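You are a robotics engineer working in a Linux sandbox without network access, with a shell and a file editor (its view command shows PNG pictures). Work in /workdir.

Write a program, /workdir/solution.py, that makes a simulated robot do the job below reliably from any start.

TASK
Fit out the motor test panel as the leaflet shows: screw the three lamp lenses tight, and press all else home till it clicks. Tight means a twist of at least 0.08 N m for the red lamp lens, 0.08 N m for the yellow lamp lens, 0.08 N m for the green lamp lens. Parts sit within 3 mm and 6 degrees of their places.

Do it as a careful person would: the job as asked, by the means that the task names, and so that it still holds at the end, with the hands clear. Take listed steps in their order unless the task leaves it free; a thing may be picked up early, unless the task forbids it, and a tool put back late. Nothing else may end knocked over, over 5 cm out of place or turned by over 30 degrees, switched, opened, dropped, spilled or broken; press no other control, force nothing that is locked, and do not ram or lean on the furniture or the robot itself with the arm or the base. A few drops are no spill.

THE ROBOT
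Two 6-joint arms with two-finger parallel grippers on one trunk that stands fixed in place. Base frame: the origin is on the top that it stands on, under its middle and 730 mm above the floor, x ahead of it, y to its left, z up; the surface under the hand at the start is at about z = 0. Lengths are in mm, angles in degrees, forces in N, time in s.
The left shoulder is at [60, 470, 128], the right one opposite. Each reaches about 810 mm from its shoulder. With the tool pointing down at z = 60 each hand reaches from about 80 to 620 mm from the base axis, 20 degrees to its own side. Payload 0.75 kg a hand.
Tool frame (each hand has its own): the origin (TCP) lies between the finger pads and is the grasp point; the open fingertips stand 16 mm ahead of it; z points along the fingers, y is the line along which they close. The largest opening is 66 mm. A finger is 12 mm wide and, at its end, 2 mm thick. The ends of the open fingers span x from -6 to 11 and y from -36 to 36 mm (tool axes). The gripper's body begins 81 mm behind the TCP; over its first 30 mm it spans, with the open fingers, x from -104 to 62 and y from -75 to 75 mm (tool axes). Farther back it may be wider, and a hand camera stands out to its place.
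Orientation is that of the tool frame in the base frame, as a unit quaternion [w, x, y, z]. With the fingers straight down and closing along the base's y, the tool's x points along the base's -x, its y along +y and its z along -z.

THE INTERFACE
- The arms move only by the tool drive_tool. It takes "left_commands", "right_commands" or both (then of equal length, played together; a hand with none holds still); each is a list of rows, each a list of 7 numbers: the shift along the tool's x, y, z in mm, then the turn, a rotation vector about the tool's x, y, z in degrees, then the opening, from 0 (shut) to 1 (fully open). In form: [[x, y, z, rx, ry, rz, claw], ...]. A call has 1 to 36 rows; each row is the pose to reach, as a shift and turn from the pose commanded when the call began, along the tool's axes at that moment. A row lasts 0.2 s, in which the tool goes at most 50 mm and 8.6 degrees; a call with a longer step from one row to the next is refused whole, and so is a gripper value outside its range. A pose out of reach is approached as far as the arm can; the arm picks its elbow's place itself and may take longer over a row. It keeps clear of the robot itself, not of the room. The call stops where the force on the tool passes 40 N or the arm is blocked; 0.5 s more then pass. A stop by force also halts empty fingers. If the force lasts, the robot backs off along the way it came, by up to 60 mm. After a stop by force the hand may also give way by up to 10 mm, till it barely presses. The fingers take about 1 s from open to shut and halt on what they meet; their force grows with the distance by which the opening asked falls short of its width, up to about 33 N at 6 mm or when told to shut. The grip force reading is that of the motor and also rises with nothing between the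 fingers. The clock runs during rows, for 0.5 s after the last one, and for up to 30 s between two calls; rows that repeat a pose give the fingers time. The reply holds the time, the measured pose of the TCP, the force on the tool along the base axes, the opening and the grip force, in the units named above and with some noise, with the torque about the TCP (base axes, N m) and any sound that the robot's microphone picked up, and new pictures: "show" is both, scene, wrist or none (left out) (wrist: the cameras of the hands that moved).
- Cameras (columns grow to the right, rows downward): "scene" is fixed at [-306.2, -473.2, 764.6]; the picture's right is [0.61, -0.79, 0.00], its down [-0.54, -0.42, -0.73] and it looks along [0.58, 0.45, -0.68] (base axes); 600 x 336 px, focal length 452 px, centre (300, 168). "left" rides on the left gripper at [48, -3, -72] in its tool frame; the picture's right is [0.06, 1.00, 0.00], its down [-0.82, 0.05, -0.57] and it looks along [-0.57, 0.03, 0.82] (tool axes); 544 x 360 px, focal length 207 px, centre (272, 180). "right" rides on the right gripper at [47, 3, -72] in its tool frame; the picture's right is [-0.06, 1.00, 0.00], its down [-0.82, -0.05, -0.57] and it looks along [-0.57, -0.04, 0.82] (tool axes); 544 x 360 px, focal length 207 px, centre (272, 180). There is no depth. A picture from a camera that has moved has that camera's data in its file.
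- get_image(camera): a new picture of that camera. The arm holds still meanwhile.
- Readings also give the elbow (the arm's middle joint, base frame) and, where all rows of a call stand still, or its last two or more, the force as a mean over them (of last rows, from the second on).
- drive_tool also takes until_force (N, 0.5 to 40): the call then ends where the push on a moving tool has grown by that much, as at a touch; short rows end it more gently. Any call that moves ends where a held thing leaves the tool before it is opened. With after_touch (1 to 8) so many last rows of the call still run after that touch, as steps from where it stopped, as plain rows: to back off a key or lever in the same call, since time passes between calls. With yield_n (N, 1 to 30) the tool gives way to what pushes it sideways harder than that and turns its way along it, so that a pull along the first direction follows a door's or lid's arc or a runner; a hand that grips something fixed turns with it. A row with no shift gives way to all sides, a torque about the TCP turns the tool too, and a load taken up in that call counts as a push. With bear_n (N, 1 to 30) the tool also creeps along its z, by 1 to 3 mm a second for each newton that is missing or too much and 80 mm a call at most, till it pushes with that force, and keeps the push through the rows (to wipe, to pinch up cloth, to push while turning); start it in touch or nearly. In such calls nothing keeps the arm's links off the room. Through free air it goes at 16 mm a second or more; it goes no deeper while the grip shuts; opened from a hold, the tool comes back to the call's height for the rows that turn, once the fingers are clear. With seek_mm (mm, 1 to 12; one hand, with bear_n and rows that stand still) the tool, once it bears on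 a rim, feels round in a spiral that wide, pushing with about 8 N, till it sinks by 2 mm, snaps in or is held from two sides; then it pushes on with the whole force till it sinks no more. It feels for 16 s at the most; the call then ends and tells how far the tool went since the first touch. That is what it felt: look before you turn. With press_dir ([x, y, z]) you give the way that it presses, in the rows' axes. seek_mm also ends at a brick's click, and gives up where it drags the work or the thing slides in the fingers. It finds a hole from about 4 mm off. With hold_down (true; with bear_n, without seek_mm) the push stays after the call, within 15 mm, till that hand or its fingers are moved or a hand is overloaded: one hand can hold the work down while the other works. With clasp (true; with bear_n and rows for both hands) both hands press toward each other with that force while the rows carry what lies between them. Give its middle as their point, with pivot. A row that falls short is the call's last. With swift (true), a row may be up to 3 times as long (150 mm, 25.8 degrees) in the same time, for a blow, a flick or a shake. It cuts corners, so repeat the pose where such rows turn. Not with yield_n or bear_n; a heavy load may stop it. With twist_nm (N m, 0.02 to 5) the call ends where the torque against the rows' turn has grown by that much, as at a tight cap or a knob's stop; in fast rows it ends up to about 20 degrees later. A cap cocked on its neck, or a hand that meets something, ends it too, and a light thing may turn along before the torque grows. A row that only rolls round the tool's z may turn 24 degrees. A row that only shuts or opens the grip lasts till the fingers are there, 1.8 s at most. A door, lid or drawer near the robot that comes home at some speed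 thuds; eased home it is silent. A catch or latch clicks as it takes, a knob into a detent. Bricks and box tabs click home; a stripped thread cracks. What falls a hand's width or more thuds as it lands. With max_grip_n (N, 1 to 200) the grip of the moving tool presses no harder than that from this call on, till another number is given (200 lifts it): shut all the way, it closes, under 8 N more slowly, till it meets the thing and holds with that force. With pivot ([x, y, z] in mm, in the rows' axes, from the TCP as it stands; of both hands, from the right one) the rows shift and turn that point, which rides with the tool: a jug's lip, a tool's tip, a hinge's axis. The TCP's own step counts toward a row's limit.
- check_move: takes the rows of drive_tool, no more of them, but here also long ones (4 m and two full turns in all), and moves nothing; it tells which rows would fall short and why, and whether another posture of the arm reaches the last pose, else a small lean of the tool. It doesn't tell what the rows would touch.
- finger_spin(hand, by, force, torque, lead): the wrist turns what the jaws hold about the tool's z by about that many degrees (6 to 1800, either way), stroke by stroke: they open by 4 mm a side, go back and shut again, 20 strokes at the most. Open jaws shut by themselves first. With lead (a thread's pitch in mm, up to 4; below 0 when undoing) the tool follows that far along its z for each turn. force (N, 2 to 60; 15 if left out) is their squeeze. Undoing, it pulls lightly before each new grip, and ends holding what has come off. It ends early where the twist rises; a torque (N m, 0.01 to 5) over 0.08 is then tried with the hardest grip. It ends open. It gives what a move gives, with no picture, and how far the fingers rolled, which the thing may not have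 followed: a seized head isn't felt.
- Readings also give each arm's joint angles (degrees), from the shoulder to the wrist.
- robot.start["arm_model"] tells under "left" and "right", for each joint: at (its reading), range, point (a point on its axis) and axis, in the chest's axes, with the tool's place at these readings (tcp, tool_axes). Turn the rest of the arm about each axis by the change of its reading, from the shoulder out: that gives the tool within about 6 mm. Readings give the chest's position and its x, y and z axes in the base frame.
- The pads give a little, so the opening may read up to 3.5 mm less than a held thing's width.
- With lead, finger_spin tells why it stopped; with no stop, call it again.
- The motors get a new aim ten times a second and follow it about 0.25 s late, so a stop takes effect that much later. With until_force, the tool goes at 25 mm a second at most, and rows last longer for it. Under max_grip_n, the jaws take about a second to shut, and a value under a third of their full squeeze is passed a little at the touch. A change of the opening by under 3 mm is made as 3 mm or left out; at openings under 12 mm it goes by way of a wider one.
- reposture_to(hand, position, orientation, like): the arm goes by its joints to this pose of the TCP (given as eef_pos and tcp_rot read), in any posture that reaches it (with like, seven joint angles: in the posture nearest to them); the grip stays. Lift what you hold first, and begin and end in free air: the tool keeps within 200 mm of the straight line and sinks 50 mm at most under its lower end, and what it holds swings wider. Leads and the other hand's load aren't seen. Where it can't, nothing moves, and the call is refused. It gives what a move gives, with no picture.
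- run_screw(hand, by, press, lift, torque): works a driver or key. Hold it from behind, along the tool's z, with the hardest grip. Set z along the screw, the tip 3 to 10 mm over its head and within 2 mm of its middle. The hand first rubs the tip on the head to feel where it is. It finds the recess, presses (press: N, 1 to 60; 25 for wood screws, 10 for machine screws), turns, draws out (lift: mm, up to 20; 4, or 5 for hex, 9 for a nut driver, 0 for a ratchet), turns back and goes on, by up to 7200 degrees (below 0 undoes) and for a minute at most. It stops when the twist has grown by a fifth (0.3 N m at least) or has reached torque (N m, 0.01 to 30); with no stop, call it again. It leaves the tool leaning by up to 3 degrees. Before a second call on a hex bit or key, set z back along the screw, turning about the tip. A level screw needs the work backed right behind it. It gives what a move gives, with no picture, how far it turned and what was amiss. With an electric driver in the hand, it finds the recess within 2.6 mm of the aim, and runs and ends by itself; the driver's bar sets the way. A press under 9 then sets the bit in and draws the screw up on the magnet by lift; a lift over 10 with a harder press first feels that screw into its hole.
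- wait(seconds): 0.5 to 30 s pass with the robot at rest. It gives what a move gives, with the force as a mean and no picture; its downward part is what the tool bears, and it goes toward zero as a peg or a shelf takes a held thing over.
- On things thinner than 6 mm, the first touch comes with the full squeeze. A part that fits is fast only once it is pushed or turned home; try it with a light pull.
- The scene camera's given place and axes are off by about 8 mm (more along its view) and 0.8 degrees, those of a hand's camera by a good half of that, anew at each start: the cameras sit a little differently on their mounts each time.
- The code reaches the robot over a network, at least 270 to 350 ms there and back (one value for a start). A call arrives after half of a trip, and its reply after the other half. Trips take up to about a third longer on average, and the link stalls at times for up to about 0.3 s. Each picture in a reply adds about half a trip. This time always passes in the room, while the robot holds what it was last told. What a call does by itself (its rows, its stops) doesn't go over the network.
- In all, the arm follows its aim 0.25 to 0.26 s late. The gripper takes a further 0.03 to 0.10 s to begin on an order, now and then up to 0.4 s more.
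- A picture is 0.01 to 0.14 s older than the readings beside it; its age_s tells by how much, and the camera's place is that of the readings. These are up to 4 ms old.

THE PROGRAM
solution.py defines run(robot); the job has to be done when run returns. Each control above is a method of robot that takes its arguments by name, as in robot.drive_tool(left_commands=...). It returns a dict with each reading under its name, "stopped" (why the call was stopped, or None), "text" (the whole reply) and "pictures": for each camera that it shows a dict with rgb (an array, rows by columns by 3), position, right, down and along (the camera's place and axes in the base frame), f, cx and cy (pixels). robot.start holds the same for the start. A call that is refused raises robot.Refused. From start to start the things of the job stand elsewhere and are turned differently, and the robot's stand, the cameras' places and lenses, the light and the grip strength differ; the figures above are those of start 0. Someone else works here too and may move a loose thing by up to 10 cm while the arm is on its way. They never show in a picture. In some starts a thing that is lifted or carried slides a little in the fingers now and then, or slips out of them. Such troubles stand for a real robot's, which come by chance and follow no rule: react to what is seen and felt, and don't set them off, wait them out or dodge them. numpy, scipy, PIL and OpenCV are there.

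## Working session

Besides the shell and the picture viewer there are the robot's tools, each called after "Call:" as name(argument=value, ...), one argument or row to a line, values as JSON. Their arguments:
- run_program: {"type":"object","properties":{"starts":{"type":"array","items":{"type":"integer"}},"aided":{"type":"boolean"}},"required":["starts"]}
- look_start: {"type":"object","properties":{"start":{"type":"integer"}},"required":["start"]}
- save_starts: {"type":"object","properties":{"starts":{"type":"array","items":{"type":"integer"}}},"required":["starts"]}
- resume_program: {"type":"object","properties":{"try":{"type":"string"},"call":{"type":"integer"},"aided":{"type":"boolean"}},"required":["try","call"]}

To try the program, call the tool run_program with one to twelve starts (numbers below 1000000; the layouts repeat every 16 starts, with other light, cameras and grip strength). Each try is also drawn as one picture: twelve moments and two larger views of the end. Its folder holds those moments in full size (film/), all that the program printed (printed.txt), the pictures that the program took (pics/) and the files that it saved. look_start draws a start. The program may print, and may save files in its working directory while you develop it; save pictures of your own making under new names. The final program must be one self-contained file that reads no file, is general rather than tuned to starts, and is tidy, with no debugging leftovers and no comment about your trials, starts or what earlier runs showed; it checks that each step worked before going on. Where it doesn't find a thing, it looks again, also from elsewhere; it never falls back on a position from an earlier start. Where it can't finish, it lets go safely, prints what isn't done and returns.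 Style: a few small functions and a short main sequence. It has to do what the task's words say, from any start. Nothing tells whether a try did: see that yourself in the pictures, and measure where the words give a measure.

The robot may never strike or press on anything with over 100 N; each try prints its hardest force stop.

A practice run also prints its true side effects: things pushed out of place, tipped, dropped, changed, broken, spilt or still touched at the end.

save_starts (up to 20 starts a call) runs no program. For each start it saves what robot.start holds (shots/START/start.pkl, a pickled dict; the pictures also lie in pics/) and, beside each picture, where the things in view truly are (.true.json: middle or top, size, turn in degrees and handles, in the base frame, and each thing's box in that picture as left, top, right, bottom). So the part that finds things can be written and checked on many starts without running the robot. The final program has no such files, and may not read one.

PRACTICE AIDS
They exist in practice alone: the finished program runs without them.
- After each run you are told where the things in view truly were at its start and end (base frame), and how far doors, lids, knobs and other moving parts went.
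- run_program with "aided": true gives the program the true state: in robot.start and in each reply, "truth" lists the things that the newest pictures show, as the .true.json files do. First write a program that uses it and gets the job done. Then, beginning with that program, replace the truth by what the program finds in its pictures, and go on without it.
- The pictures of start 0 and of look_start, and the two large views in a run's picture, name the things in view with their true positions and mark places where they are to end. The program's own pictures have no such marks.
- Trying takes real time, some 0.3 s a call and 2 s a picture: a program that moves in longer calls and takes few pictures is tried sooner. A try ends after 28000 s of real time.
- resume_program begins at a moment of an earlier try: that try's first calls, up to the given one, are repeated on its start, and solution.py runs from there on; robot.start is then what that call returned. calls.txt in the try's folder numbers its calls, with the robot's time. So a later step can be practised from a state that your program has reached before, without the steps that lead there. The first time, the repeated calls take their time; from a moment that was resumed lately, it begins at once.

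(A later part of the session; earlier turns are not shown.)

```bash
cd /workdir; cat src/g_find.py src/h_world.py src/i_space.py
```

```text
# ---------------------------------------------------------------- finding things in pictures
def levelled(T):
    """The nearest pose that stands flat on the table."""
    return pose(rot(np.degrees(np.arctan2(T[1, 0], T[0, 0])) * Z), T[:3, 3] * (1, 1, 0))


def hunt(shape, xs, ys, yaws, views, others=()):
    """The likeliest level poses of a large thing, anywhere in these ranges."""
    starts = itertools.product(np.arange(xs[0] + 30, xs[1] + 30, 60), np.arange(ys[0] + 30, ys[1] + 30, 60), yaws)
    slid = [slide(shape, pose(rot(yaw * Z), (x, y, 0)), views, 30, others, spacing=9, steps=7) for x, y, yaw in starts]
    return [T for _, T in sorted(slid, key=lambda tried: -tried[0])[:4]]


def fit_level(shape, guesses, views, others=()):
    tries = [fit(shape, T, views, (15, 15, 0.01, 0.01, 0.01, 6), reaches=(10, 7, 4, 3, 2), others=others, spacing=6, grow=4) for T in guesses]
    return max(tries, key=lambda found: found.score)


def fit_panel(view, guesses, others=()):
    """The panel's pose as this one view has it, however far off the camera's own pose may be."""
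    tries = [fit(PANEL, T, [view], (15, 15, 15, 5, 5, 5), view.T, (8, 6, 4, 3, 2, 2), others, 4, 2) for T in guesses]
    return max(tries, key=lambda found: found.score)


def spots(view, tint, height):
    """Places at this height where the view shows a patch of a tint, each with its area."""
    level = tint_level(tint, cv2.blur(view.rgb, (2, 2)) * view.balance)
    _, _, stats, middles = cv2.connectedComponentsWithStats((level > (0.45 if tint in TINTS else 0.4)).astype(np.uint8))
    rays = np.c_[(middles[1:] - 0.5 - view.centre) / view.f, np.ones(len(middles) - 1)] @ view.T[:3, :3].T
    depth = (height - view.T[2, 3]) / np.minimum(rays[:, 2], -1e-3)
    areas = stats[1:, cv2.CC_STAT_AREA] * (depth / view.f) ** 2
    good = (areas > 25) & (areas < 4500) & (unit(rays)[:, 2] < -0.55)
    return (view.T[:3, 3] + rays * depth[:, None])[good], areas[good]


def best_views(views, place, others, count):
    """The views that show the surroundings of a place best: from near, from above and with little in the way."""
    ring, ranked = place + [(0, 0, 6), (16, 0, 6), (-16, 0, 6), (0, 16, 6), (0, -16, 6)], []
    for view in views:
        way, shown = view.T[:3, 3] - place, view.shows(ring, others).sum()
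        if shown >= 4 and unit(way)[2] > 0.45:
            ranked.append((np.linalg.norm(way) * (1.8 - 0.16 * shown) / unit(way)[2], view))
    return [view for _, view in sorted(ranked, key=lambda entry: entry[0])[:count]]


def fit_part(kind, T, views, others, spread=(5, 5, 4, 12, 12, 15)):
    return fit(kind.shape, T, views, spread, pose(p=apply(T, kind.shape.middle)), (5, 4, 3, 2, 2), others, 2.5)


def search(kind, place, floor, views, others):
    """The best fit of a part whose tinted piece lies near a place, in whatever way it may be lying."""
    tries = []
    for R in kind.attitudes:
        slid = []
        for yaw in [0] if kind.round and abs(R[2, 2]) > 0.9 else range(0, 360, 20):
            T = pose(rot(yaw * Z) @ R)
            T[2, 3] = floor - apply(T, kind.shape.corners)[:, 2].min()
            tinted, ray = apply(T, kind.shape[0].middle), place - views[0].T[:3, 3]
            T[:2, 3] = (place + ray * (tinted[2] - place[2]) / ray[2] - tinted)[:2]
            slid.append(slide(kind.shape, T, views[:2], 9, others, steps=4))
        tries += [fit_part(kind, T, views, others) for _, T in sorted(slid, key=lambda tried: -tried[0])[:3]]
    return max(tries, key=lambda found: found.score)


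def tinted_share(shape, T, views, others):
    """How much of a shape's first piece has its proper tint in the views."""
    points, levels = skin(shape[0].points, 3), []
    for view in views:
        shown = ~shape.blocks(apply(inv(T), view.T[:3, 3]), points, -0.25) & view.shows(apply(T, points), others)
        levels += list(view.colours(view.pixels(apply(T, points))[0][None], shape[0].tint)[0][shown])
    return np.sum(np.array(levels) > 0.3) / (len(levels) + 5)


def rested(shape, T):
    """A fitted pose, lifted out of the table or a board if it came out a little too low."""
    lowest = apply(T, shape.corners)[:, 2].min()
    return shifted(T, ((BOARD_TOP if 6 < lowest < BOARD_TOP else max(lowest, 0)) - lowest) * Z)


# ---------------------------------------------------------------- what is known about the bench
URGENCY = ['held', 'placed', 'lost', 'loose']  # the states of a part that is not home yet


class Part(Thing):
    def __init__(self, kind):
        super().__init__(kind.shape, None)
        self.kind, self.state, self.setbacks, self.turned = kind, 'lost', 0, 0


class Bench:
    def __init__(self, robot):
        self.robot, self.hands = robot, [Hand(robot, name) for name in SIDE]
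        self.parts = [Part(kind) for kind in LEAFLET_ORDER for _ in kind.seats]
        self.trunk, self.panel, self.leaflet, self.boards = Thing(TRUNK, np.eye(4)), None, None, {}
        self.sightings, self.ruled_out, self.chance = [], [], np.random.default_rng(0)

    def fixtures(self):
        return [thing for thing in (self.trunk, self.panel, self.leaflet, *self.boards.values()) if thing]

    def standing(self, *apart):
        return [part for part in self.parts if part.state not in ('lost', 'held') and part not in apart]

    def things(self, *apart):
        return self.fixtures() + self.standing(*apart)

    def on_panel(self, place):
        return (abs(apply(inv(self.panel.T), place)[:2]) < PANEL[0].points.max(0)[:2]).all()

    def floor(self, place):
        """Roughly how high the surface under a place is."""
        return PANEL_TOP + 4 if self.on_panel(place) else 6

    def sight(self, view, found):
        """Note how the panel looked from a camera, and so learn how far the arms' readings are off."""
        if found.match < 0.6 or found.count < 120:
            return False
        self.panel = self.panel or Thing(PANEL, levelled(found.T))
        doubt = 2 * np.linalg.inv(found.known + np.eye(6) * 1e-3) + np.diag([0.2] * 3 + [0.06] * 3) ** 2
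        self.sightings.append((view.hand, view.q, self.panel, inv(found.T) @ view.T, np.linalg.cholesky(np.linalg.inv(doubt)).T))
        self.calibrate()
        return True

    def move_panel(self, T):
        """The panel has been shifted, and with it all that is on it."""
        for part in self.parts:
            if part.state in ('placed', 'home'):
                part.T = T @ inv(self.panel.T) @ part.T
        self.panel = Thing(PANEL, T)

    def calibrate(self):
        """Find the arms' errors and the panel's place that together explain the sightings best."""
        start = self.panel.T

        def misses(x):
            self.panel.T = start @ step((x[24], x[25], 0, 0, 0, x[26]))
            found = [(x[:24].reshape(2, 12) - USUAL_ERRORS) / ERROR_SPREAD, x[24:] / 100]
            for hand, errors in zip(self.hands, x[:24].reshape(2, 12)):
                hand.errors, own = errors, [sighting for sighting in self.sightings[-60:] + self.sightings[:-60][:24] if sighting[0] is hand]
                if own:
                    _, qs, panels, cameras, weights = zip(*own)
                    off = np.linalg.inv(hand.tool(np.array(qs)) @ hand.mount) @ [panel.T for panel in panels] @ cameras
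                    turn = np.degrees(off[:, [2, 0, 1], [1, 2, 0]] - off[:, [1, 2, 0], [2, 0, 1]]) / 2
                    found.append(np.einsum('nij,nj->ni', weights, np.c_[off[:, :3, 3], turn]))
            return np.concatenate([part.ravel() for part in found])

        first = np.r_[self.hands[0].errors, self.hands[1].errors, 0, 0, 0]
        misses(least_squares(misses, first, loss='soft_l1', f_scale=2, xtol=1e-4, ftol=1e-4, max_nfev=15).x)

    def balance(self, hand, views):
        """Take the colour cast out of a camera's pictures: the bare sheet of the panel is grey."""
        bare = apply(self.panel.T, [(x, y, PANEL_TOP + 3) for x, y in ((-40, -30), (35, -15), (-72, 37), (-72, -37), (40, 5))])
        seen = [view.colours(view.pixels(bare)[0][None])[0][view.shows(bare)] / view.balance for view in views]
        hand.balance = 170 / np.median(np.vstack(seen), 0)

    def find_furniture(self, views):
        """Find the two boards and the leaflet."""
        x, y = self.panel.T[:2, 3]
        for shape, side in ((FUSE_BOARD, 1), (RELAY_BOARD, -1)):
            near = best_views(views, np.array([x, y + side * 300, 10]), [self.trunk, self.panel], 4)
            guesses = hunt(shape, (x - 120, x + 120), sorted((y + side * 220, y + side * 400)), range(-24, 25, 8), near[:2], [self.panel])
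            self.boards[side] = Thing(shape, fit_level(shape, guesses, near, self.things()).T)
        near = sorted(views, key=lambda view: -view.shows(np.array([(500, y + k, 30) for k in range(-300, 301, 20)])).sum())[:5]
        guesses = hunt(LEAFLET, (520, 700), (y - 180, y + 180), (-8, -4, 0, 4, 8), near[:3])
        self.leaflet = Thing(LEAFLET, fit_level(LEAFLET, guesses, near).T)

    def patches(self, views, tint, floors):
        """Patches of a tint that nothing known accounts for, the nearest seen first: place, area and floor under it."""
        found = []
        for view, floor in itertools.product(views, floors):
            places, areas = spots(view, tint, floor + 14)
            free = ~view.hidden(places + 6 * Z, self.fixtures()) & ~view.hidden(places - 8 * Z, self.standing(), 3)
            free &= (abs(places[:, 0] - 300) < 400) & (abs(places[:, 1]) < 730) & (abs(places[:, 1] - self.panel.T[1, 3]) < 730)
            found += [(np.linalg.norm(view.T[:3, 3] - place), place, area, floor)
                      for place, area in zip(places[free], areas[free]) if self.floor(place) == floor]
        return [patch[1:] for patch in sorted(found, key=lambda patch: patch[0])]

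    def believes(self, kind, found, views):
        """Whether a fit is good enough, and has the right colour, to be the part itself."""
        note('   tinted', kind.name, found.match, tinted_share(kind.shape, found.T, views, self.fixtures()))
        return found.match > 0.42 and tinted_share(kind.shape, found.T, views, self.fixtures()) > 0.06

    def find_lost(self, views, floors=(6,)):
        """Look in these views for the parts whose places aren't known, and believe the clearest finds first."""
        lost = [part for part in self.parts if part.state == 'lost']
        for tint in [*TINTS, 'dark']:
            kinds, finds = {part.kind for part in lost if part.shape[0].tint == tint}, []
            for place, area, floor in self.patches(views, tint, floors) if kinds else []:
                near = best_views(views, place, self.fixtures(), 4)
                if near and all(np.linalg.norm(place - tried) > 12 + 12 * (found.match > 0.6) for found, _, tried, _ in finds):
                    tries = [(search(kind, place, floor, near, self.things()), kind, place, near) for kind in kinds if 0.15 < area / kind.patch < 2.5]
                    finds += sorted(tries, key=lambda find: -find[0].score)[:1]
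            for found, kind, _, near in sorted(finds, key=lambda find: -find[0].match):
                part = next((part for part in lost if part.kind is kind and part.state == 'lost'), None)
                taken = [other.middle for other in self.standing()] + [place for sort, place in self.ruled_out if sort is kind]
                note('   find', kind.name, found.match, found.count, apply(found.T, kind.shape.middle), angle(found.T[:3, 2], Z))
                if part and self.believes(kind, found, near) and all(np.linalg.norm(apply(found.T, kind.shape.middle) - place) > 12 for place in taken):
                    part.T, part.state = rested(kind.shape, found.T), 'loose'


# ---------------------------------------------------------------- free space
MAP_CORNER, MAP_SIZE, CELL = np.array([-150, -840]), np.array([660, 1120]), 1.5
MARGINS = (2.5, 6, 13)


def skin(points, spacing):
    """Points all over the surface of a convex body."""
    hull = ConvexHull(points)
    found = [hull.points[hull.vertices]]
    for corners in hull.points[hull.simplices]:
        count = int(2 * np.linalg.norm(np.ptp(corners, axis=0)) / spacing) + 1
        i, j = np.triu_indices(count + 1)
        found.append(np.c_[i, j - i, count - j] @ corners / count)
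    found = np.vstack(found)
    return found[np.unique(np.round(found / spacing), axis=0, return_index=True)[1]]


BLADE = skin(finger_shape(0)[0].points, 6)
FINGERTIP = BLADE[BLADE[:, 2] > -22]
FINGER = skin(finger_shape(0)[1].points, 16)
PALM = np.vstack([skin(points, 24) for points in (
    box((-24, -77, -108), (24, 77, -77)), box((22, -18, -105), (63, 18, -62)), box((-40, -45, -240), (40, 45, -105)),
    [(x, y, z) for x, z in ((-22, -85), (-104, -100), (-122, -130), (-100, -160), (-22, -160)) for y in (-25, 25)])])


def both_fingers(points, gap):
    return np.vstack([(points + gap / 2 * Y) * (1, side, 1) for side in (1, -1)])


@functools.lru_cache(40)
def height_patches(shape, T_bytes):
    """For each solid piece of a placed shape: its cells in the map, and its height there when grown by each margin."""
    T, patches = np.frombuffer(T_bytes).reshape(4, 4), []
    for piece in (shape[k] for k in shape.solids):
        cells = (apply(T, piece.points)[:, :2] - MAP_CORNER) / CELL
        low, high = (np.clip(ends, 0, MAP_SIZE).astype(int) for ends in (cells.min(0) - 13, cells.max(0) + 14))
        x, y = (MAP_CORNER[k] + CELL * (np.arange(low[k], high[k]) + 0.5) for k in (0, 1))
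        margins = np.array(MARGINS)[:, None, None]
        top = np.full((3, len(x), len(y)), 999.0)
        bottom = -top
        for a, b, c, d in piece.planes @ inv(T):
            z = (margins - d - a * x[:, None] - b * y) / (c if abs(c) > 1e-4 else 1e-4)
            top, bottom = (top, np.maximum(bottom, z)) if c <= -1e-4 else (np.minimum(top, z), bottom)
        patches.append((np.s_[:, low[0]:high[0], low[1]:high[1]], np.where(top > bottom, top - margins, 0).astype(np.float32)))
    return patches


class Space:
    """A map of heights. What is free at one height is free straight above it too."""

    def __init__(self, things):
        self.heights = np.zeros((3, *MAP_SIZE), np.float32)
        self.heights[:, int((700 - MAP_CORNER[0]) / CELL):] = 999
        for thing in things:
            for cells, heights in height_patches(thing.shape, thing.T.tobytes()):
                self.heights[cells] = np.maximum(self.heights[cells], heights)

    def above(self, points, margin):
        """How high points are above the map, with everything in it grown sideways by one of the margins."""
        i, j = (np.clip((points[..., k] - MAP_CORNER[k]) / CELL, 0, MAP_SIZE[k] - 1).astype(int) for k in (0, 1))
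        return points[..., 2] - self.heights[margin, i, j]

    def room(self, tools, points, margin):
        """For each tool pose, the least height of these points of the hand above the map."""
        points = np.c_[points, np.ones(len(points))].astype(np.float32)
        return self.above((tools[:, :3].astype(np.float32) @ points.T).transpose(0, 2, 1), margin).min(1, initial=999)

    def arm_room(self, hand, qs):
        elbow, wrist, _ = links(hand.side, qs)
        forearm = wrist[:, None] + np.linspace(0, 1, 7)[:, None] * (elbow - wrist)[:, None]
        return self.above(forearm[:, :, None] + 40 * np.array([X, -X, Y, -Y, -Z]), 2).min((1, 2), initial=999)

    def free_room(self, hand, qs, gap):
        """How much room the arm, and what it holds, has to spare at each of these joint positions on its way."""
        points = np.vstack([both_fingers(FINGERTIP[::3], gap), both_fingers(FINGER, gap), PALM])
        if hand.load:
            points = np.vstack([points, apply(hand.load.T, skin(hand.load.shape.corners, 14))])
        return np.minimum(self.room(hand.tool(qs), points, 2) - 12, self.arm_room(hand, qs) - 10)

    def route(self, hand, goal, gap):
        """Joint positions that lead freely to a goal: straight, or by way of higher ones."""
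        ends = hand.T, hand.tool(goal)
        lifts = [[hand.joints(shifted(T, max(0, z - T[2, 3]) * Z)) for T in ends] for z in (130, 190, 260)]
        hubs = [hand.joints(pointing_down((x, hand.side * y, 230))) for x, y in ((290, 150), (290, 330), (220, 230))]
        hubs = [np.r_[hub[:5], spin] for hub in hubs for spin in (hand.q[5], (hand.q[5] + goal[5]) / 2, goal[5])]
        best = -np.inf, None
        for via in [[], *lifts, *[[up, hub, over] for up, over in lifts[:2] for hub in hubs]]:
            route = [q for q in via if joint_room(q) > -3] + [goal]
            qs = np.vstack([np.linspace(a, b, int(np.abs(b - a).max() / 2) + 2) for a, b in itertools.pairwise([hand.q, *route])])
            room = self.free_room(hand, qs, gap)
            room = room.min() - min(0, room[0], room[-1])
            if room >= -1:
                return route
            best = max(best, (room, route), key=lambda tried: tried[0])
        if best[0] < -8:
            raise Trouble(f'the {hand.name} hand finds no free way')
        return best[1]

    def flat_spots(self, radius, near, count):
        """Roomy level places on the table or on a board, some way apart, on which to put a part down."""
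        heights = self.heights[0, ::4, ::4]
        x, y = np.meshgrid(*(MAP_CORNER[k] + 4 * CELL * np.arange(heights.shape[k]) for k in (0, 1)), indexing='ij')
        free = 4 * CELL * sum(cv2.distanceTransform((abs(heights - z) < 0.6).astype(np.uint8), cv2.DIST_L2, 5) for z in (0, BOARD_TOP))
        worth = np.minimum(free, radius + 40) - 0.07 * np.hypot(x - near[0], y - near[1])
        worth[(free < radius + 8) | (x < 120) | (x > 500) | (abs(y) > 560)] = -np.inf
        found = []
        while len(found) < count and worth.max() > -np.inf:
            at = np.unravel_index(worth.argmax(), worth.shape)
            found.append(np.array([x[at], y[at], heights[at]]))
            worth[np.hypot(x - x[at], y - y[at]) < 110] = -np.inf
        return found
```

```bash
cd /workdir; cat src/j_plan.py src/k_look.py
```

```text
# ---------------------------------------------------------------- planning grips, and changes of grip
HOVER, STEEPEST, PUT_DOWN_COST, PUT_BACK_COST = 55, 57, 3.0, 100


def squarely(kind, T):
    """A round part's pose, turned about its own axis so that its y axis is level."""
    if not kind.round or abs(T[2, 2]) > 0.995:
        return T
    y = unit(np.cross(Z, T[:3, 2]))
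    return pose(np.c_[np.cross(y, T[:3, 2]), y, T[:3, 2]], T[:3, 3])


def reach_and_room(hand, tools, width, space):
    """The cost of coming down from above to each tool pose round a thing of this width, and how far to open for it."""
    qs = hand.joints(tools)
    room = np.minimum(joint_room(qs), joint_room(hand.joints(tools + pose(0 * UPRIGHT, HOVER * Z) - pose(0 * UPRIGHT))) + 2)
    cost = np.where(room > 0, np.maximum(1 - room / 12, 0) ** 2 + (qs[:, 5] / 300) ** 2 + 1.2 * hand.setbacks_near(qs), np.inf)
    gaps = np.full(len(tools), width + 16.0)
    for points, margin, least in ((both_fingers(FINGERTIP, width + 6), 0, 0.8), (np.vstack([both_fingers(FINGER, width + 6), PALM]), 1, 4)):
        left = np.isfinite(cost)
        room = space.room(tools[left], points, margin) - least
        cost[left] += np.where(room > 0, 0.6 * np.maximum(1 - room / (2.5 + 4 * margin), 0), np.inf)
    left = np.flatnonzero(np.isfinite(cost))
    wide = space.room(tools[left], both_fingers(np.vstack([FINGERTIP, FINGER]), width + 16), 0) > 0.8
    roomy = np.minimum(space.room(tools[left], both_fingers(FINGERTIP, width + 12), 1), space.room(tools[left], PALM, 2) - 4) > 0.8
    cost[left] += 0.5 * ~wide + 0.4 * ~roomy + np.where(space.arm_room(hand, qs[left]) > 0, 0, np.inf)
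    gaps[left[~wide]] = width + 7
    return cost, gaps


class Holds:
    """For each of some grips, the best way for one hand to hold a part at a pose: cost, turn of the part and opening."""

    def __init__(self, hand, kind, T, space, grips, widths, steepest=STEEPEST):
        tools = squarely(kind, T) @ kind.spins[:, None] @ grips
        lean, slant = np.degrees([np.arccos(np.clip(-tools[..., 2, 2], -1, 1)), np.arcsin(np.minimum(abs(tools[..., 2, 1]), 1))])
        cost = np.where((lean < steepest) & (slant < 32), 0.5 * (lean / 45) ** 2 + 0.5 * (slant / 15) ** 2, np.inf)
        gaps = np.zeros(cost.shape) + widths
        for width in set(widths):
            chosen = np.isfinite(cost) & (widths == width)
            extra, gaps[chosen] = reach_and_room(hand, tools[chosen], width, space)
            cost[chosen] += extra
        best = cost.argmin(0), np.arange(len(grips))
        self.hand, self.cost, self.tools, self.gaps = hand, cost[best], tools[best], gaps[best]


class Plan:
    """How to get a part to its seat: in one grip, or by putting it down on the way and taking it anew.
    With no seat, the part is only to be put down elsewhere."""

    def __init__(self, bench, part, seat, *apart):
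        self.bench, self.part, self.kind, self.seat = bench, part, part.kind, seat
        self.space = Space(bench.things(part, *apart))
        self.stops, self.to_go = None, None

    def holds(self, hand, T):
        return Holds(hand, self.kind, T, self.space, self.kind.grips, self.kind.widths)

    def onward(self, hand):
        """For each grip, the cost of the rest of the way."""
        cost = np.full(len(self.kind.grips), np.inf) if self.seat is None else self.holds(hand, self.bench.panel.T @ self.seat).cost
        return cost if self.stops is None else np.minimum(cost, (self.tables[hand] + self.to_go[:, None]).min(0, initial=np.inf))

    def rests(self):
        """The attitudes in which to put the part down. Unless it needs a stand for that, the one it was found in will do too."""
        kind, ups = self.kind, (self.part.T @ self.kind.spins)[:, 2, :3]
        found_in = max(kind.attitudes, key=lambda R: (ups @ R[2]).max())
        return kind.rests if kind.stands or any(R is found_in for R in kind.rests) else kind.rests + [found_in]

    def weigh_stops(self):
        """List the places to put the part down, and find the cost of going on from each."""
        kind, self.stops = self.kind, []
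        space = Space(self.bench.things() + [self.part]) if self.seat is None else self.space
        for spot in space.flat_spots(np.linalg.norm(np.ptp(kind.shape.corners, axis=0)) / 2, (self.part.middle + self.bench.panel.middle) / 2, 5):
            for R in self.rests():
                for yaw in [0] if kind.round and abs(R[2, 2]) > 0.9 else range(0, 360, 30):
                    points = kind.shape.corners @ (rot(yaw * Z) @ R).T
                    self.stops.append(pose(rot(yaw * Z) @ R, spot - [*(points.min(0) + points.max(0))[:2] / 2, points[:, 2].min()]))
        for stand in (self.bench.boards[-1].T @ stand for stand in kind.stands):
            if space.room(stand[None], skin(kind.shape.corners, 6) * (1, 1, 0), 0)[0] > -1:
                self.stops += [stand @ pose(rot(yaw * Z)) for yaw in range(0, 360, 90)]
        self.tables = {hand: np.array([self.holds(hand, T).cost for T in self.stops]).reshape(-1, len(kind.grips)) for hand in self.bench.hands}
        self.to_go = np.full(len(self.stops), PUT_DOWN_COST if self.seat is None else np.inf)
        for _ in range(0 if self.seat is None else 3):
            ways = [self.tables[hand] + kind.grip_costs + self.onward(hand) for hand in self.bench.hands]
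            self.to_go = PUT_DOWN_COST + np.hstack(ways).min(1)

    def take(self):
        """The best way to take the part up: cost, hand, tool pose, width and opening."""
        ways = []
        for hand in self.bench.hands:
            holds = self.holds(hand, self.part.T)
            cost = holds.cost + self.kind.grip_costs + self.onward(hand)
            k = cost.argmin()
            ways.append((cost[k], hand, holds.tools[k], self.kind.widths[k], holds.gaps[k]))
        best = min(ways, key=lambda way: way[0])
        if best[0] > PUT_DOWN_COST + 1 and self.stops is None:
            self.weigh_stops()
            return self.take()
        return best

    def put(self, hand):
        """The best place for the part as it truly lies in the hand: cost, whether it is the seat, tool pose and opening."""
        def way(T, to_go):
            holds = Holds(hand, self.kind, T, self.space, inv(hand.load.T)[None], np.array([hand.load.width]), STEEPEST + 6)
            return holds.cost[0] + to_go, to_go == 0, holds.tools[0], holds.gaps[0]
        ways = [] if self.seat is None else [way(self.bench.panel.T @ self.seat, 0)]
        if not ways or np.isinf(ways[0][0]):
            if self.stops is None:
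                self.weigh_stops()
            ways += [way(T, min(to_go, 50)) for T, to_go in zip(self.stops, self.to_go)]
            ways.append((PUT_BACK_COST, False, self.part.T @ inv(hand.load.T), hand.load.width + 8))
        return min(ways, key=lambda way: way[0])


# ---------------------------------------------------------------- going about and looking
def park(bench, hand):
    """Take a hand out of the other one's way."""
    home = hand.joints(pointing_down((270, hand.side * 440, 260)))
    if np.abs(hand.q - home)[:3].max() > 8:
        hand.fly(Space(bench.things()).route(hand, home, hand.gap))


def travel(bench, hand, T, gap=None, show='none'):
    for other in bench.hands:
        if other is not hand and other.side * other.T[1, 3] < 330 - min(hand.side * T[1, 3], 0) and hand.side * T[1, 3] < 330:
            park(bench, other)
    hand.fly(Space(bench.things()).route(hand, hand.joints(T), max(hand.gap, gap or 0)), gap, show)


def look_from(bench, hand, T, gap=FULL_GAP):
    travel(bench, hand, T, gap, 'wrist')
    return hand.look()


def viewpoints(bench, hand, place, distance):
    """Tool poses from which the hand's camera has a clear view of a place, with their joint positions."""
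    turns = [pointing_down((0, 0, 0), yaw, lean) for yaw in range(0, 360, 30) for lean in (0, 18, -18, 35, -35)]
    tools = np.array([shifted(T, place - apply(T, (12, aside, distance))) for T in turns for aside in (-55, 0, 55)])
    qs = hand.joints(tools)
    good = np.flatnonzero((joint_room(qs) > 3) & (Space(bench.things()).free_room(hand, qs, FULL_GAP) > 5))
    fixtures = [thing for thing in bench.fixtures() if thing not in bench.boards.values()]
    good = [k for k in good if not any(thing.shape.blocks(apply(inv(thing.T), (tools[k] @ hand.mount)[:3, 3]), apply(inv(thing.T), [place + 12 * Z]), 0)
                                       for thing in fixtures)]
    return tools[good], qs[good]


def look_at(bench, place, distance=85, count=2):
    """Views of a place from different sides, by the hand that is nearer to it if that can."""
    hands = sorted(bench.hands, key=lambda hand: hand.side * (40 - place[1]))
    for hand, farther in itertools.product(hands, (0, 45)):
        tools, qs = viewpoints(bench, hand, place, distance + farther)
        if len(tools) >= 2 * count:
            break
    else:
        return []
    sights, views = unit((tools @ hand.mount)[:, :3, 3] - place), []
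    cost = 150 * (1 + tools[:, 2, 2]) + 150 * np.maximum(0.85 - sights[:, 2], 0) + 40 * hand.setbacks_near(qs)
    cost += bench.chance.uniform(0, 12, len(tools))
    for _ in range(count):
        k = np.argmin(cost + np.abs(qs - hand.q).max(1) / 3)
        views.append(look_from(bench, hand, tools[k]))
        cost = cost + 4 * np.maximum(34 - angle(sights, sights[k]), 0)
    return views


def sight_panel(bench, view, reach=0):
    """Use a view of the panel to refine what is known about the arms."""
    guess = slide(PANEL, bench.panel.T, [view], reach, spacing=6)[1] if reach else bench.panel.T
    return bench.sight(view, fit_panel(view, [guess], bench.standing()))


def panel_shift(bench, found, places):
    """How far a fit has the panel from where it was taken to be, at these places on it."""
    return np.linalg.norm((apply(found.T, places) - apply(bench.panel.T, places))[..., :2], axis=-1).max()


def follow_panel(bench, hand):
    """Look for the panel from above, round the place where it was. Returns how far it has been moved."""
    (x, y), yaw = bench.panel.T[:2, 3], rotvec(bench.panel.T)[2]
    tools, qs = viewpoints(bench, hand, bench.panel.middle, 175)
    aside = np.abs(apply(inv(bench.panel.T), (tools @ hand.mount)[:, :3, 3])[:, :2] / (70, 100)).max(1)
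    cost = 100 * np.maximum(aside, 1) + np.abs(qs - hand.q).max(1) / 3 + 40 * hand.setbacks_near(qs)
    for k in np.argsort(cost)[:12:3]:
        view = look_from(bench, hand, tools[k], None)
        found = fit_panel(view, [bench.panel.T], bench.standing())
        if found.match < 0.75:
            guesses = hunt(PANEL, (x - 120, x + 120), (y - 120, y + 120), yaw + np.arange(-24, 25, 4), [view])
            found = fit_panel(view, [bench.panel.T, *guesses], bench.standing())
        moved = panel_shift(bench, found, [(*at, SOCKET_TOP) for at in LAMP_PLACES + RELAY_PLACES + RING_PLACES])
        note('from above', found.match, found.count, moved, unstep(found.T), unstep(bench.panel.T))
        if found.match > 0.6 and found.count > 120:
            if moved > 2.3:
                note('PANEL MOVED')
                bench.move_panel(levelled(found.T))
            bench.sight(view, found)
            return moved
    raise Trouble('the panel is not to be seen')


def check_panel(bench, view):
    """Make sure that the panel is where it was. Its sides mirror the table, so only a look from above can tell that it is not."""
    hand, here = view.hand, view.hand.T
    place, allowed = apply(inv(bench.panel.T), here[:3, 3] * (1, 1, 0) + SOCKET_TOP * Z), 3.9 - 2.5 * here[2, 2] ** 2
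    found = fit_panel(view, [bench.panel.T], bench.standing())
    note('panel', found.match, found.count, apply(found.T, place) - apply(bench.panel.T, place))
    if found.count > 120 and (found.match < 0.5 or panel_shift(bench, found, place) > allowed):
        if follow_panel(bench, hand) > 8:
            raise Trouble('the panel was not where it had been')
        travel(bench, hand, here)
    if found.match > 0.78 or panel_shift(bench, found, place) < allowed:
        bench.sight(view, found)


def sweep(hand, places):
    """Views from high over the bench."""
    views = []
    for x, y in places:
        hand.fly([hand.joints(pointing_down((x, hand.side * y, 270)))], FULL_GAP, 'wrist')
        views.append(hand.look())
    return views


def meet_panel(bench, hand):
    """Find the panel from above, then look at it from enough sides to know the arm."""
    for place in ((300, 90), (260, 30), (340, 150), (290, 0), (240, 170), (350, 70)):
        view = sweep(hand, [place])[0]
        xs, ys = [bench.panel.T[k, 3] + np.array([-60, 60]) for k in (0, 1)] if bench.panel else [(200, 420), (-180, 240)]
        if bench.sight(view, fit_panel(view, hunt(PANEL, xs, ys, (-10, -6, -2, 2, 6, 10), [view]))):
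            break
    else:
        raise Trouble(f'the {hand.name} hand does not find the panel')
    bench.balance(hand, [hand.renewed(view)])
    bench.leaflet = bench.leaflet or Thing(LEAFLET, pose(p=bench.panel.T[:3, 3] + 245 * X))
    tools, qs = viewpoints(bench, hand, apply(bench.panel.T, (-15, hand.side * 30, 45)), 115)
    seen, views = [view.q], []
    for _ in range(8):
        novelty = np.min([np.minimum(np.linalg.norm((qs - q) * (1, 1, 1, 1.5, 1.5, 0.7), axis=1), 60) for q in seen], 0)
        k = np.argmax(novelty - np.abs(qs - hand.q).max(1) / 8)
        seen.append(qs[k])
        view = look_from(bench, hand, tools[k])
        views += [view] if sight_panel(bench, view, 15) else []
        if len(views) == 4:
            return bench.balance(hand, [hand.renewed(view) for view in views])
    raise Trouble(f'the {hand.name} camera does not show the panel clearly')


ZONE = [(430, 240), (300, 240), (170, 250), (200, 450), (320, 450), (440, 450)]


def survey(bench):
    """Get to know the cameras, the arms and all that is on the bench."""
    views = []
    for hand in bench.hands:
        own = sweep(hand, ZONE)
        hand.find_mount(own)
        views += own
    for hand in bench.hands:
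        meet_panel(bench, hand)
        views += sweep(hand, [(420, 110), (150, 110)])
        hand.fly([hand.joints(pointing_down((270, hand.side * 440, 260)))])
    for view in views:
        sight_panel(bench, view.hand.renewed(view), 8)
    views = [view.hand.renewed(view) for view in views]
    bench.find_furniture(views)
    bench.find_lost(views)
    note('survey', [part.kind.name for part in bench.parts if part.state == 'lost'], [unstep(thing.T) for thing in bench.fixtures()[1:]])


def stands_in(part, T, proud=None):
    """Whether a part stands straight in or over the seat at T, and no higher than so much. A fuse that slopes lies on an end stop."""
    off, tilt = part.T[:3, 3] - T[:3, 3], angle(part.T[:3, 2], T[:3, 2])
    straight = min(tilt, 180 - tilt) < (4 if off[2] > 2 else 12) if part.kind is FUSE else tilt < 12
    return straight and np.linalg.norm(off[:2]) < 4 and off[2] < (proud or part.kind.entry + 3)


def found_in_seat(bench, part, seat, proud=None):
    """Whether a part that was taken to be loose stands in its seat after all."""
    if not bench.on_panel(part.middle):
        return False
    follow_panel(bench, min(bench.hands, key=lambda hand: hand.side * hand.T[1, 3]))
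    return stands_in(part, bench.panel.T @ seat, proud)


def seek(bench, part, seat):
    """Look for a lost part where it was last, then farther and farther from there. It may have dropped into its seat."""
    side = 1 if part.kind in (BLACK_CAPACITOR, WHITE_CAPACITOR, FUSE, COVER) else -1
    last = (bench.boards[side] if part.T is None else part).middle * (1, 1, 0) + 20 * Z
    places = sorted(np.array(list(itertools.product((150, 310, 470), range(-640, 641, 160), [20.0]))), key=lambda place: np.linalg.norm(place - last))
    views = []
    for place in [last] + places:
        views += look_at(bench, place, 160)
        bench.find_lost(views[-4:], (6, PANEL_TOP + 4) if part.T is not None else (6,))
        note('seek', part.kind.name, place, part.state)
        if part.state != 'lost':
            part.state = 'placed' if found_in_seat(bench, part, seat) else 'loose'
            return
    bench.ruled_out = []
    raise Trouble(f'the {part.kind.name} is nowhere to be seen')
```

```bash
cd /workdir; cat src/l_handle.py src/m_seat.py src/n_main.py
```

```text
# ---------------------------------------------------------------- taking up and putting down
class Load(Thing):
    """A part in the fingers: its pose in the tool's axes, and the pictures that show it lying so."""

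    def __init__(self, part, T, width):
        super().__init__(part.shape, T)
        self.part, self.width, self.views, self.tries_left = part, width, [], 3


def miss(bench, part, views):
    """A part is not where it was taken to be; it may show elsewhere in the same views."""
    part.state = 'lost'
    bench.find_lost(views)
    raise Trouble(f'the {part.kind.name} is not where it was')


def locate(bench, part):
    """Look closely at a part and at its neighbours."""
    views, others = look_at(bench, part.middle), bench.things(part)
    found = fit_part(part.kind, part.T, views, others)
    if views:
        found = max(found, search(part.kind, apply(part.T, part.shape[0].middle), bench.floor(part.middle), views, others), key=lambda found: found.score)
    note('locate', part.kind.name, found.match, found.count, apply(found.T, part.shape.middle), angle(found.T[:3, 2], Z), apply(found.T, part.shape.middle) - part.middle, views=views, things=[Thing(part.shape, found.T)])
    if not bench.believes(part.kind, found, views):
        bench.ruled_out.append((part.kind, part.middle))
        miss(bench, part, views)
    part.T = rested(part.shape, found.T)
    for other in bench.standing(part):
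        if other.state == 'loose' and np.linalg.norm(other.middle - part.middle) < 110:
            found = fit_part(other.kind, other.T, views, bench.things(other), (4, 4, 1.5, 5, 5, 10))
            other.T = rested(other.shape, found.T) if found.match > 0.6 and found.count > 60 else other.T


def has_slid(stays, slid, fall):
    """Whether a part fits clearly better in a new place in the fingers. Less is asked if it went the way that things fall."""
    better = slid.score > stays.score + (0 if slid.match > stays.match + 0.15 else 25)
    return better and slid.match > (0.5 if angle(fall, -Z) < 35 else 0.66)


def look_in_hand(hand, view):
    """Fit the held part to a view from the hand's own camera. Earlier views count too, unless it has slid since."""
    load = hand.load
    if not hand.holds(load.width):
        raise Trouble(f'the {load.part.kind.name} is not held as it was')
    new = View(view.picture, hand.mount, [Thing(finger_shape(round(load.width)), np.eye(4))], hand.balance)
    sight = unit(load.middle - hand.mount[:3, 3])
    frame = pose(rot(angle(Z, sight) * unit(np.cross(Z, sight))), 8 * Z)
    swing = 0 if load.part.kind in LENSES else 18  # a lens mirrors its surroundings, so its tilt can't be read from its outline

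    def fitted(guesses, views, spread, reaches=(10, 7, 5, 3, 2, 2)):
        return max((fit(load.shape, T, views, spread, frame, reaches, spacing=4, grow=1) for T in guesses), key=lambda found: found.score)

    slides = [pose(rot(turn * Y), (x, 0, z + 10)) @ pose(p=-10 * Z) for x, z, turn in itertools.product((-5, 5), (-5, 5), {-swing, 0, swing})]
    slid = fitted([T @ load.T for T in [np.eye(4), *slides]], [new], (3, 0.7, 3, 2, 1 + swing / 4, 2))
    if load.part.kind.stands:
        slid = fitted([slid.T @ pose(rot(turn * Z)) for turn in (0, 90, -90)], [new], (3, 0.7, 3, 2, 5, 2))
    kept = fitted([load.T], load.views + [new], (2, 0.7, 0.1, 2, 1 + swing / 4, 2))
    stays = fitted([kept.T], [new], [0.01] * 6, [2])
    note('in hand', kept.match, stays.match, stays.count, slid.match, slid.count, unstep(kept.T @ inv(load.T)), unstep(slid.T @ inv(load.T)), views=[new], things=[Thing(load.shape, kept.T)])
    if has_slid(stays, slid, hand.T[:3, :3] @ (apply(slid.T, load.shape.middle) - load.middle)):
        note('SLID', views=[new], things=[Thing(load.shape, slid.T)])
        load.T, load.views = slid.T, [new]
    elif stays.match > 0.4 or not load.views:
        load.T, load.views = kept.T, load.views[-2:] + [new]
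    view.in_hand.append(Thing(load.shape, hand.T @ load.T))


def pick(bench, part, hand, tool, width, gap):
    """Take a part up, after a last look at it."""
    view = look_from(bench, hand, shifted(tool, HOVER * Z), gap)
    last = fit_part(part.kind, part.T, [view], bench.things(part), (2, 2, 1, 3, 3, 5))
    moved = apply(last.T, part.shape.middle) - part.middle
    note('last look', last.match, last.count, moved, views=[view], things=[Thing(part.shape, last.T)])
    if last.count > 20 and last.match < 0.3:
        miss(bench, part, [view])
    part.T, tool = last.T, shifted(tool, moved * (1, 1, 0.5))
    if np.linalg.norm(moved) > 4:
        raise Trouble(f'the {part.kind.name} has moved')
    hand.line(shifted(tool, 22 * Z))
    hand.line(tool, 60)
    if hand.T[2, 3] > tool[2, 3] + 6:
        raise Trouble(f'the fingers met something on their way to the {part.kind.name}')
    hand.settle(tool, 1.3)
    note('at grip', pose_gap(tool, hand.T), hand.force)
    hand.set_gap(0)
    note('shut', hand.gap, width, pose_gap(tool, hand.T), hand.force)
    if not hand.holds(width):
        raise Trouble(f'the grip on the {part.kind.name} missed')
    centred = shifted(inv(hand.T) @ part.T, -(inv(hand.T) @ tool)[1, 3] * Y)
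    hand.load, part.state, part.turned = Load(part, centred, width), 'held', 0
    try:
        hand.line(shifted(hand.T, HOVER * Z), show='wrist')
    except Trouble:
        if bench.on_panel(part.middle):  # it is fast in its socket, and must not be hauled on
            hand.load, part.state = None, 'lost'
        raise
    look_in_hand(hand, hand.look())


def let_go(hand, gap, state):
    """Open the fingers, and take them off the part."""
    part = hand.load.part
    part.T, part.state, hand.load = hand.T @ hand.load.T, state, None
    hand.set_gap(gap)
    hand.line(shifted(hand.T, HOVER * Z))


def put_down(hand, tool, gap):
    hand.line(shifted(tool, 11 * Z))
    hand.settle(shifted(tool, 11 * Z), 1.3)
    hand.line(shifted(tool, -1 * Z), 25)
    hand.push(tool, 2)
    hand.push(tool, 0)
    note('put down', pose_gap(tool, hand.T), hand.force)
    let_go(hand, gap, 'loose')


def easiest(bench, part, tools, width):
    """The hand and the one of these tool poses that is easiest to come down to, with the opening for it."""
    ways = [(cost + 4 * (1 + tool[2, 2]), hand, tool, gap) for hand in bench.hands
            for tool, cost, gap in zip(tools, *reach_and_room(hand, np.array(tools), width, Space(bench.things(part))))]
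    cost, *way = min(ways, key=lambda way: way[0])
    if np.isinf(cost):
        raise Trouble(f'no hand gets at the {part.kind.name}')
    return way


def touch_top(bench, part):
    """Set two fingertips on top of a part, in line with its length. Returns the hand, its pose and the point between them."""
    corners = apply(part.T, part.shape.corners)
    top, across = np.r_[part.middle[:2], corners[:, 2].max()], min(range(0, 180, 3), key=lambda yaw: np.ptp(corners @ rot(yaw * Z) @ X))
    turns = [pointing_down((0, 0, 0), across + yaw, lean) for yaw in (0, 180) for lean in (0, 12, -12, 25, -25, 40, -40)]
    hand, tool, _ = easiest(bench, part, [shifted(T, top - apply(T, (3.5, 0, 16))) for T in turns], 8)
    travel(bench, hand, shifted(tool, HOVER * Z), 18)
    hand.line(shifted(tool, 8 * Z))
    hand.settle(shifted(tool, 8 * Z), 1)
    hand.line(shifted(tool, -3 * Z), 20)
    return hand, tool, top


def drag_clear(bench, part):
    """Draw a hemmed-in part toward the open, with the fingertips on its top."""
    space, points = Space(bench.things(part)), apply(part.T, skin(part.shape.corners, 4))

    def in_the_way(way):
        return sum(weight * np.maximum(-2 - space.above(points + share * way, margin), 0).sum()
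                   for share, margin, weight in ((0.3, 0, 1), (0.6, 0, 1), (1, 0, 1), (1, 2, 0.1)))

    way = min((20 * rot(turn * Z) @ X for turn in bench.chance.permutation(range(0, 360, 15))), key=in_the_way)
    hand, tool, top = touch_top(bench, part)
    for share, force in ((0, 4), (1, 4), (1, 0)):
        hand.push(shifted(tool, share * way), force, top + share * way)
        note('drag', way, pose_gap(tool, hand.T), hand.force)
    part.T = shifted(part.T, (hand.T - tool)[:3, 3] * (1, 1, 0))
    hand.line(shifted(hand.T, HOVER * Z))


# ---------------------------------------------------------------- pushing and screwing home
PUSHES = [(10, 0), (14, 0), (18, 0), (22, 0), (16, 2.5), (27, 0), (32, 0)]  # force, and how wide to waggle under it
HOME_WITHIN, THREAD, STROKE, TURNING_SQUEEZE, TIGHT = 1.5, 1080, 310, 15, 0.16


def push_till_click(hand, tool, through):
    for force, circle in PUSHES:
        if hand.clicked or hand.push(tool, force, through, circle):
            break
        note('push', force, pose_gap(tool, hand.T), hand.force)
    hand.push(tool, 0)


def insert(hand, tool, gap):
    """Lower the held part onto its seat, feel for the way in, and push till it clicks."""
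    part, through = hand.load.part, apply(tool, hand.load.T[:3, 3])
    above, hand.clicked = shifted(tool, (part.kind.entry + 4) * Z), False
    hand.line(above)
    hand.settle(above, 0.7)
    note('above', pose_gap(tool, hand.T), hand.force)
    hand.line(shifted(above, -8 * Z), 15)
    for circle in (0, 1.5, 3, 4.5):
        if hand.push(tool, 5, through, circle):
            raise Trouble(f'the {part.kind.name} was stopped over its seat')
        note('feel', circle, pose_gap(tool, hand.T), hand.force)
        if hand.clicked or part.kind in LENSES or hand.T[2, 3] < tool[2, 3] + part.kind.entry - 2.5:
            break
    else:
        hand.load.tries_left = 0
        raise Trouble(f'the {part.kind.name} does not go in')
    if part.kind in LENSES:
        hand.push(tool, 0)
    else:
        push_till_click(hand, tool, through)
    let_go(hand, gap, 'placed')
    if hand.clicked and part.kind not in LENSES:
        part.state = 'home'


def height_over_seat(bench, part, seat, views):
    """How far a part stands proud of its seat. One that does not stand straight over it is loose again."""
    for view in views[-1:]:
        check_panel(bench, view)
    T, others, views = bench.panel.T @ seat, bench.things(part), [view.hand.renewed(view) for view in views]
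    found = max((fit_part(part.kind, shifted(T, z * Z), views, others, (2, 2, 4, 4, 4, 4)) for z in (0, part.kind.entry)), key=lambda found: found.score)
    note('over seat', found.match, found.count, found.T[:3, 3] - T[:3, 3], angle(found.T[:3, 2], T[:3, 2]), views=views, things=[Thing(part.shape, found.T)])
    part.T = found.T
    if found.match < 0.3 or not stands_in(part, T):
        part.state = 'loose'
        raise Trouble(f'the {part.kind.name} is not in its socket')
    part.T = shifted(T, (found.T[2, 3] - T[2, 3]) * Z)
    return found.T[2, 3] - T[2, 3]


def press_home(bench, part, seat):
    """Press a part that stands in its socket with both fingertips, till it clicks."""
    before = height_over_seat(bench, part, seat, look_at(bench, part.middle))
    for hand in bench.hands:
        hand.clicked = False
    hand, tool, top = touch_top(bench, part)
    push_till_click(hand, tool, top)
    hand.line(shifted(hand.T, HOVER * Z))
    if not hand.clicked and min(before, height_over_seat(bench, part, seat, look_at(bench, part.middle))) > HOME_WITHIN:
        part.state = 'loose'
        raise Trouble(f'the {part.kind.name} does not click home')
    part.T, part.state = bench.panel.T @ seat, 'home'


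def turn_stroke(hand, part, tool, gap):
    """Grip a lens and turn it as far as the wrist goes. Returns whether it came tight. The grip slips before the thread
    can strip, but slipping fingers roll off the lens, so the end of the thread is felt for in small steps."""
    hand.set_gap(0, TURNING_SQUEEZE)
    start, turned, resisted = hand.T, 0, 0
    hand.push(tool, 4)
    while turned < STROKE and resisted < 3 and hand.holds(part.kind.widths[0] + 1) and np.linalg.norm(pose_gap(start, hand.T)[:2]) < 3.5:
        by = 4 if resisted else min(np.clip(THREAD - 30 - part.turned, 8, 78), STROKE - turned)
        twist = hand.roll(by)
        turned, part.turned, resisted = turned + by, part.turned + by, resisted + (twist > TIGHT)
        note('turn', part.turned, twist, pose_gap(start, hand.T)[:3], hand.force, hand.reply[hand.name + '_torque'][2], hand.gap)
    if turned < STROKE:
        part.turned = max(part.turned, THREAD)
    note('stroke', resisted)
    hand.push(tool @ pose(rot(-hand.side * (hand.q - hand.joints(tool))[5] * Z)), 0)
    hand.set_gap(gap)
    if resisted < 3:
        hand.roll(-turned, 23)
        hand.settle(tool, 1.2, 2)
    return resisted == 3


def screw_home(bench, part, seat):
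    """Screw a lens that stands on its neck down till it is tight, with the hand's own axis on the lamp's."""
    place = (bench.panel.T @ seat)[:3, 3] + 22 * Z
    hand, tool, gap = easiest(bench, part, [pointing_down(place, yaw) for yaw in range(0, 360, 90)], part.kind.widths[0])
    tool = tool @ pose(rot((-STROKE / 2 + hand.side * hand.joints(tool)[5]) * Z))
    height_over_seat(bench, part, seat, [look_from(bench, hand, shifted(tool, HOVER * Z), gap)])
    tool[:2, 3] = (bench.panel.T @ seat)[:2, 3]
    hand.line(shifted(tool, 25 * Z))
    hand.line(tool, 60)
    hand.settle(tool, 0.9)
    tight = any(turn_stroke(hand, part, tool, gap) for _ in range(6))
    hand.line(shifted(hand.T, HOVER * Z))
    if height_over_seat(bench, part, seat, look_at(bench, part.middle)) > 2.4:
        part.state = 'loose'
        raise Trouble(f'the {part.kind.name} has not taken the thread')
    if not tight:
        raise Trouble(f'the {part.kind.name} is not tight yet')
    part.state = 'home'
# ---------------------------------------------------------------- the job
def make_room(bench, part, seat):
    """Free a hemmed-in part: move the neighbour that is in the way, or else the part itself."""
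    for other in sorted(bench.standing(part), key=lambda other: np.linalg.norm(other.middle - part.middle))[:3]:
        if other.state == 'loose' and np.isfinite(Plan(bench, part, seat, other).take()[0]):
            locate(bench, other)
            cost, *way = Plan(bench, other, None).take()
            if np.isfinite(cost):
                note('MOVE NEIGHBOUR', other.kind.name)
                pick(bench, other, *way)
                return deliver(bench, other, None)
    note('DRAG')
    drag_clear(bench, part)


def take_up(bench, part, seat):
    """Get a loose part into a hand, in a grip with which it can go on."""
    locate(bench, part)
    if found_in_seat(bench, part, seat, HOME_WITHIN):
        part.state = 'placed'
        return
    cost, *way = Plan(bench, part, seat).take()
    note('take', cost, way[0].name, way[1][:3, 3], angle(way[1][:3, 2], -Z), way[2], way[3])
    if np.isfinite(cost):
        pick(bench, part, *way)
    else:
        make_room(bench, part, seat)


def deliver(bench, part, seat):
    """Take a held part to its seat, or else to a place from which a better grip can be had."""
    hand = next(hand for hand in bench.hands if hand.load)
    cost, to_seat, tool, gap = Plan(bench, part, seat if hand.load.tries_left > 0 else None).put(hand)
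    note('deliver', cost, to_seat, tool[:3, 3], angle(tool[:3, 2], -Z), gap)
    hand.load.tries_left -= 1
    goal = inv(bench.panel.T) @ tool @ hand.load.T
    view = look_from(bench, hand, shifted(tool, HOVER * Z), None)
    look_in_hand(hand, view)
    if to_seat:
        check_panel(bench, view)
    now = bench.panel.T @ goal @ inv(hand.load.T)
    if np.linalg.norm(pose_gap(tool, now)) > 9:
        raise Trouble(f'the {part.kind.name} has slid in the fingers')
    (insert if to_seat else put_down)(hand, now, gap)
    if cost == PUT_BACK_COST:
        raise Trouble(f'the {part.kind.name} could only be put back')


def recover(bench):
    """After a setback: see what the hands still hold, and lift them out of what they are among."""
    for hand in bench.hands:
        hand.read(hand.robot.wait(seconds=0.5))
        hand.shunned.append(hand.goal)
        if hand.load and hand.gap < min(hand.load.width - 5, 9):
            hand.load.part.T, hand.load.part.state, hand.load = hand.T @ hand.load.T, 'lost', None
        elif hand.load and not hand.holds(hand.load.width):
            hand.load.width = hand.gap + 1
        if not hand.load and not hand.claw:
            hand.set_gap(max(hand.gap + 10, 24))
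        if Space(bench.things()).free_room(hand, hand.q[None], hand.gap)[0] < 10:
            with contextlib.suppress(Trouble):
                hand.line(shifted(hand.T, HOVER * Z), 60)


def next_part(bench, kind, seat):
    """The part to go on with: one that is in a hand, unaccounted for or on the panel, or else the one of this kind that lies best."""
    def rank(part):
        if part.state != 'loose':
            return URGENCY.index(part.state),
        return URGENCY.index(part.state), not bench.on_panel(part.middle), part.setbacks + min(Plan(bench, part, seat).take()[0], 20) / 10
    parts = [part for part in bench.parts if part.state == 'held'] or [part for part in bench.parts if part.kind is kind and part.state != 'home']
    return min(parts, key=rank) if len(parts) > 1 else parts[0]


def fit_out(bench, kind, seat):
    """Get a part of this kind home in a seat, through changes of grip and setbacks."""
    steps = {'lost': seek, 'loose': take_up, 'held': deliver, 'placed': screw_home if kind in LENSES else press_home}
    for _ in range(32):
        part = next_part(bench, kind, seat)
        try:
            steps[part.state](bench, part, seat if part.kind is kind else None)
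        except (Trouble, bench.robot.Refused) as trouble:
            print(f'{trouble}; trying again')
            note('TROUBLE', trouble)
            part.setbacks += 1
            recover(bench)
        if part.state == 'home':
            note('HOME', kind.name)
            part.T = bench.panel.T @ seat
            return
    raise Trouble(f'giving up on the {kind.name}')


def hands_off(bench):
    """Put down what is still held, and leave both hands open and clear."""
    for hand in bench.hands:
        for _ in range(3):
            try:
                recover(bench)
                if hand.load:
                    deliver(bench, hand.load.part, None)
                park(bench, hand)
                break
            except (Trouble, bench.robot.Refused) as trouble:
                print(trouble)


def run(robot):
    bench = Bench(robot)
    to_do = [(kind, seat) for kind in LEAFLET_ORDER for seat in kind.seats]
    try:
        survey(bench)
        while to_do:
            fit_out(bench, *to_do[0])
            to_do.pop(0)
    except (Trouble, robot.Refused) as trouble:
        print(trouble)
    hands_off(bench)
    print('Not done: ' + ', '.join(kind.name for kind, _ in to_do) if to_do else 'All parts are home and the lenses are tight.')
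```

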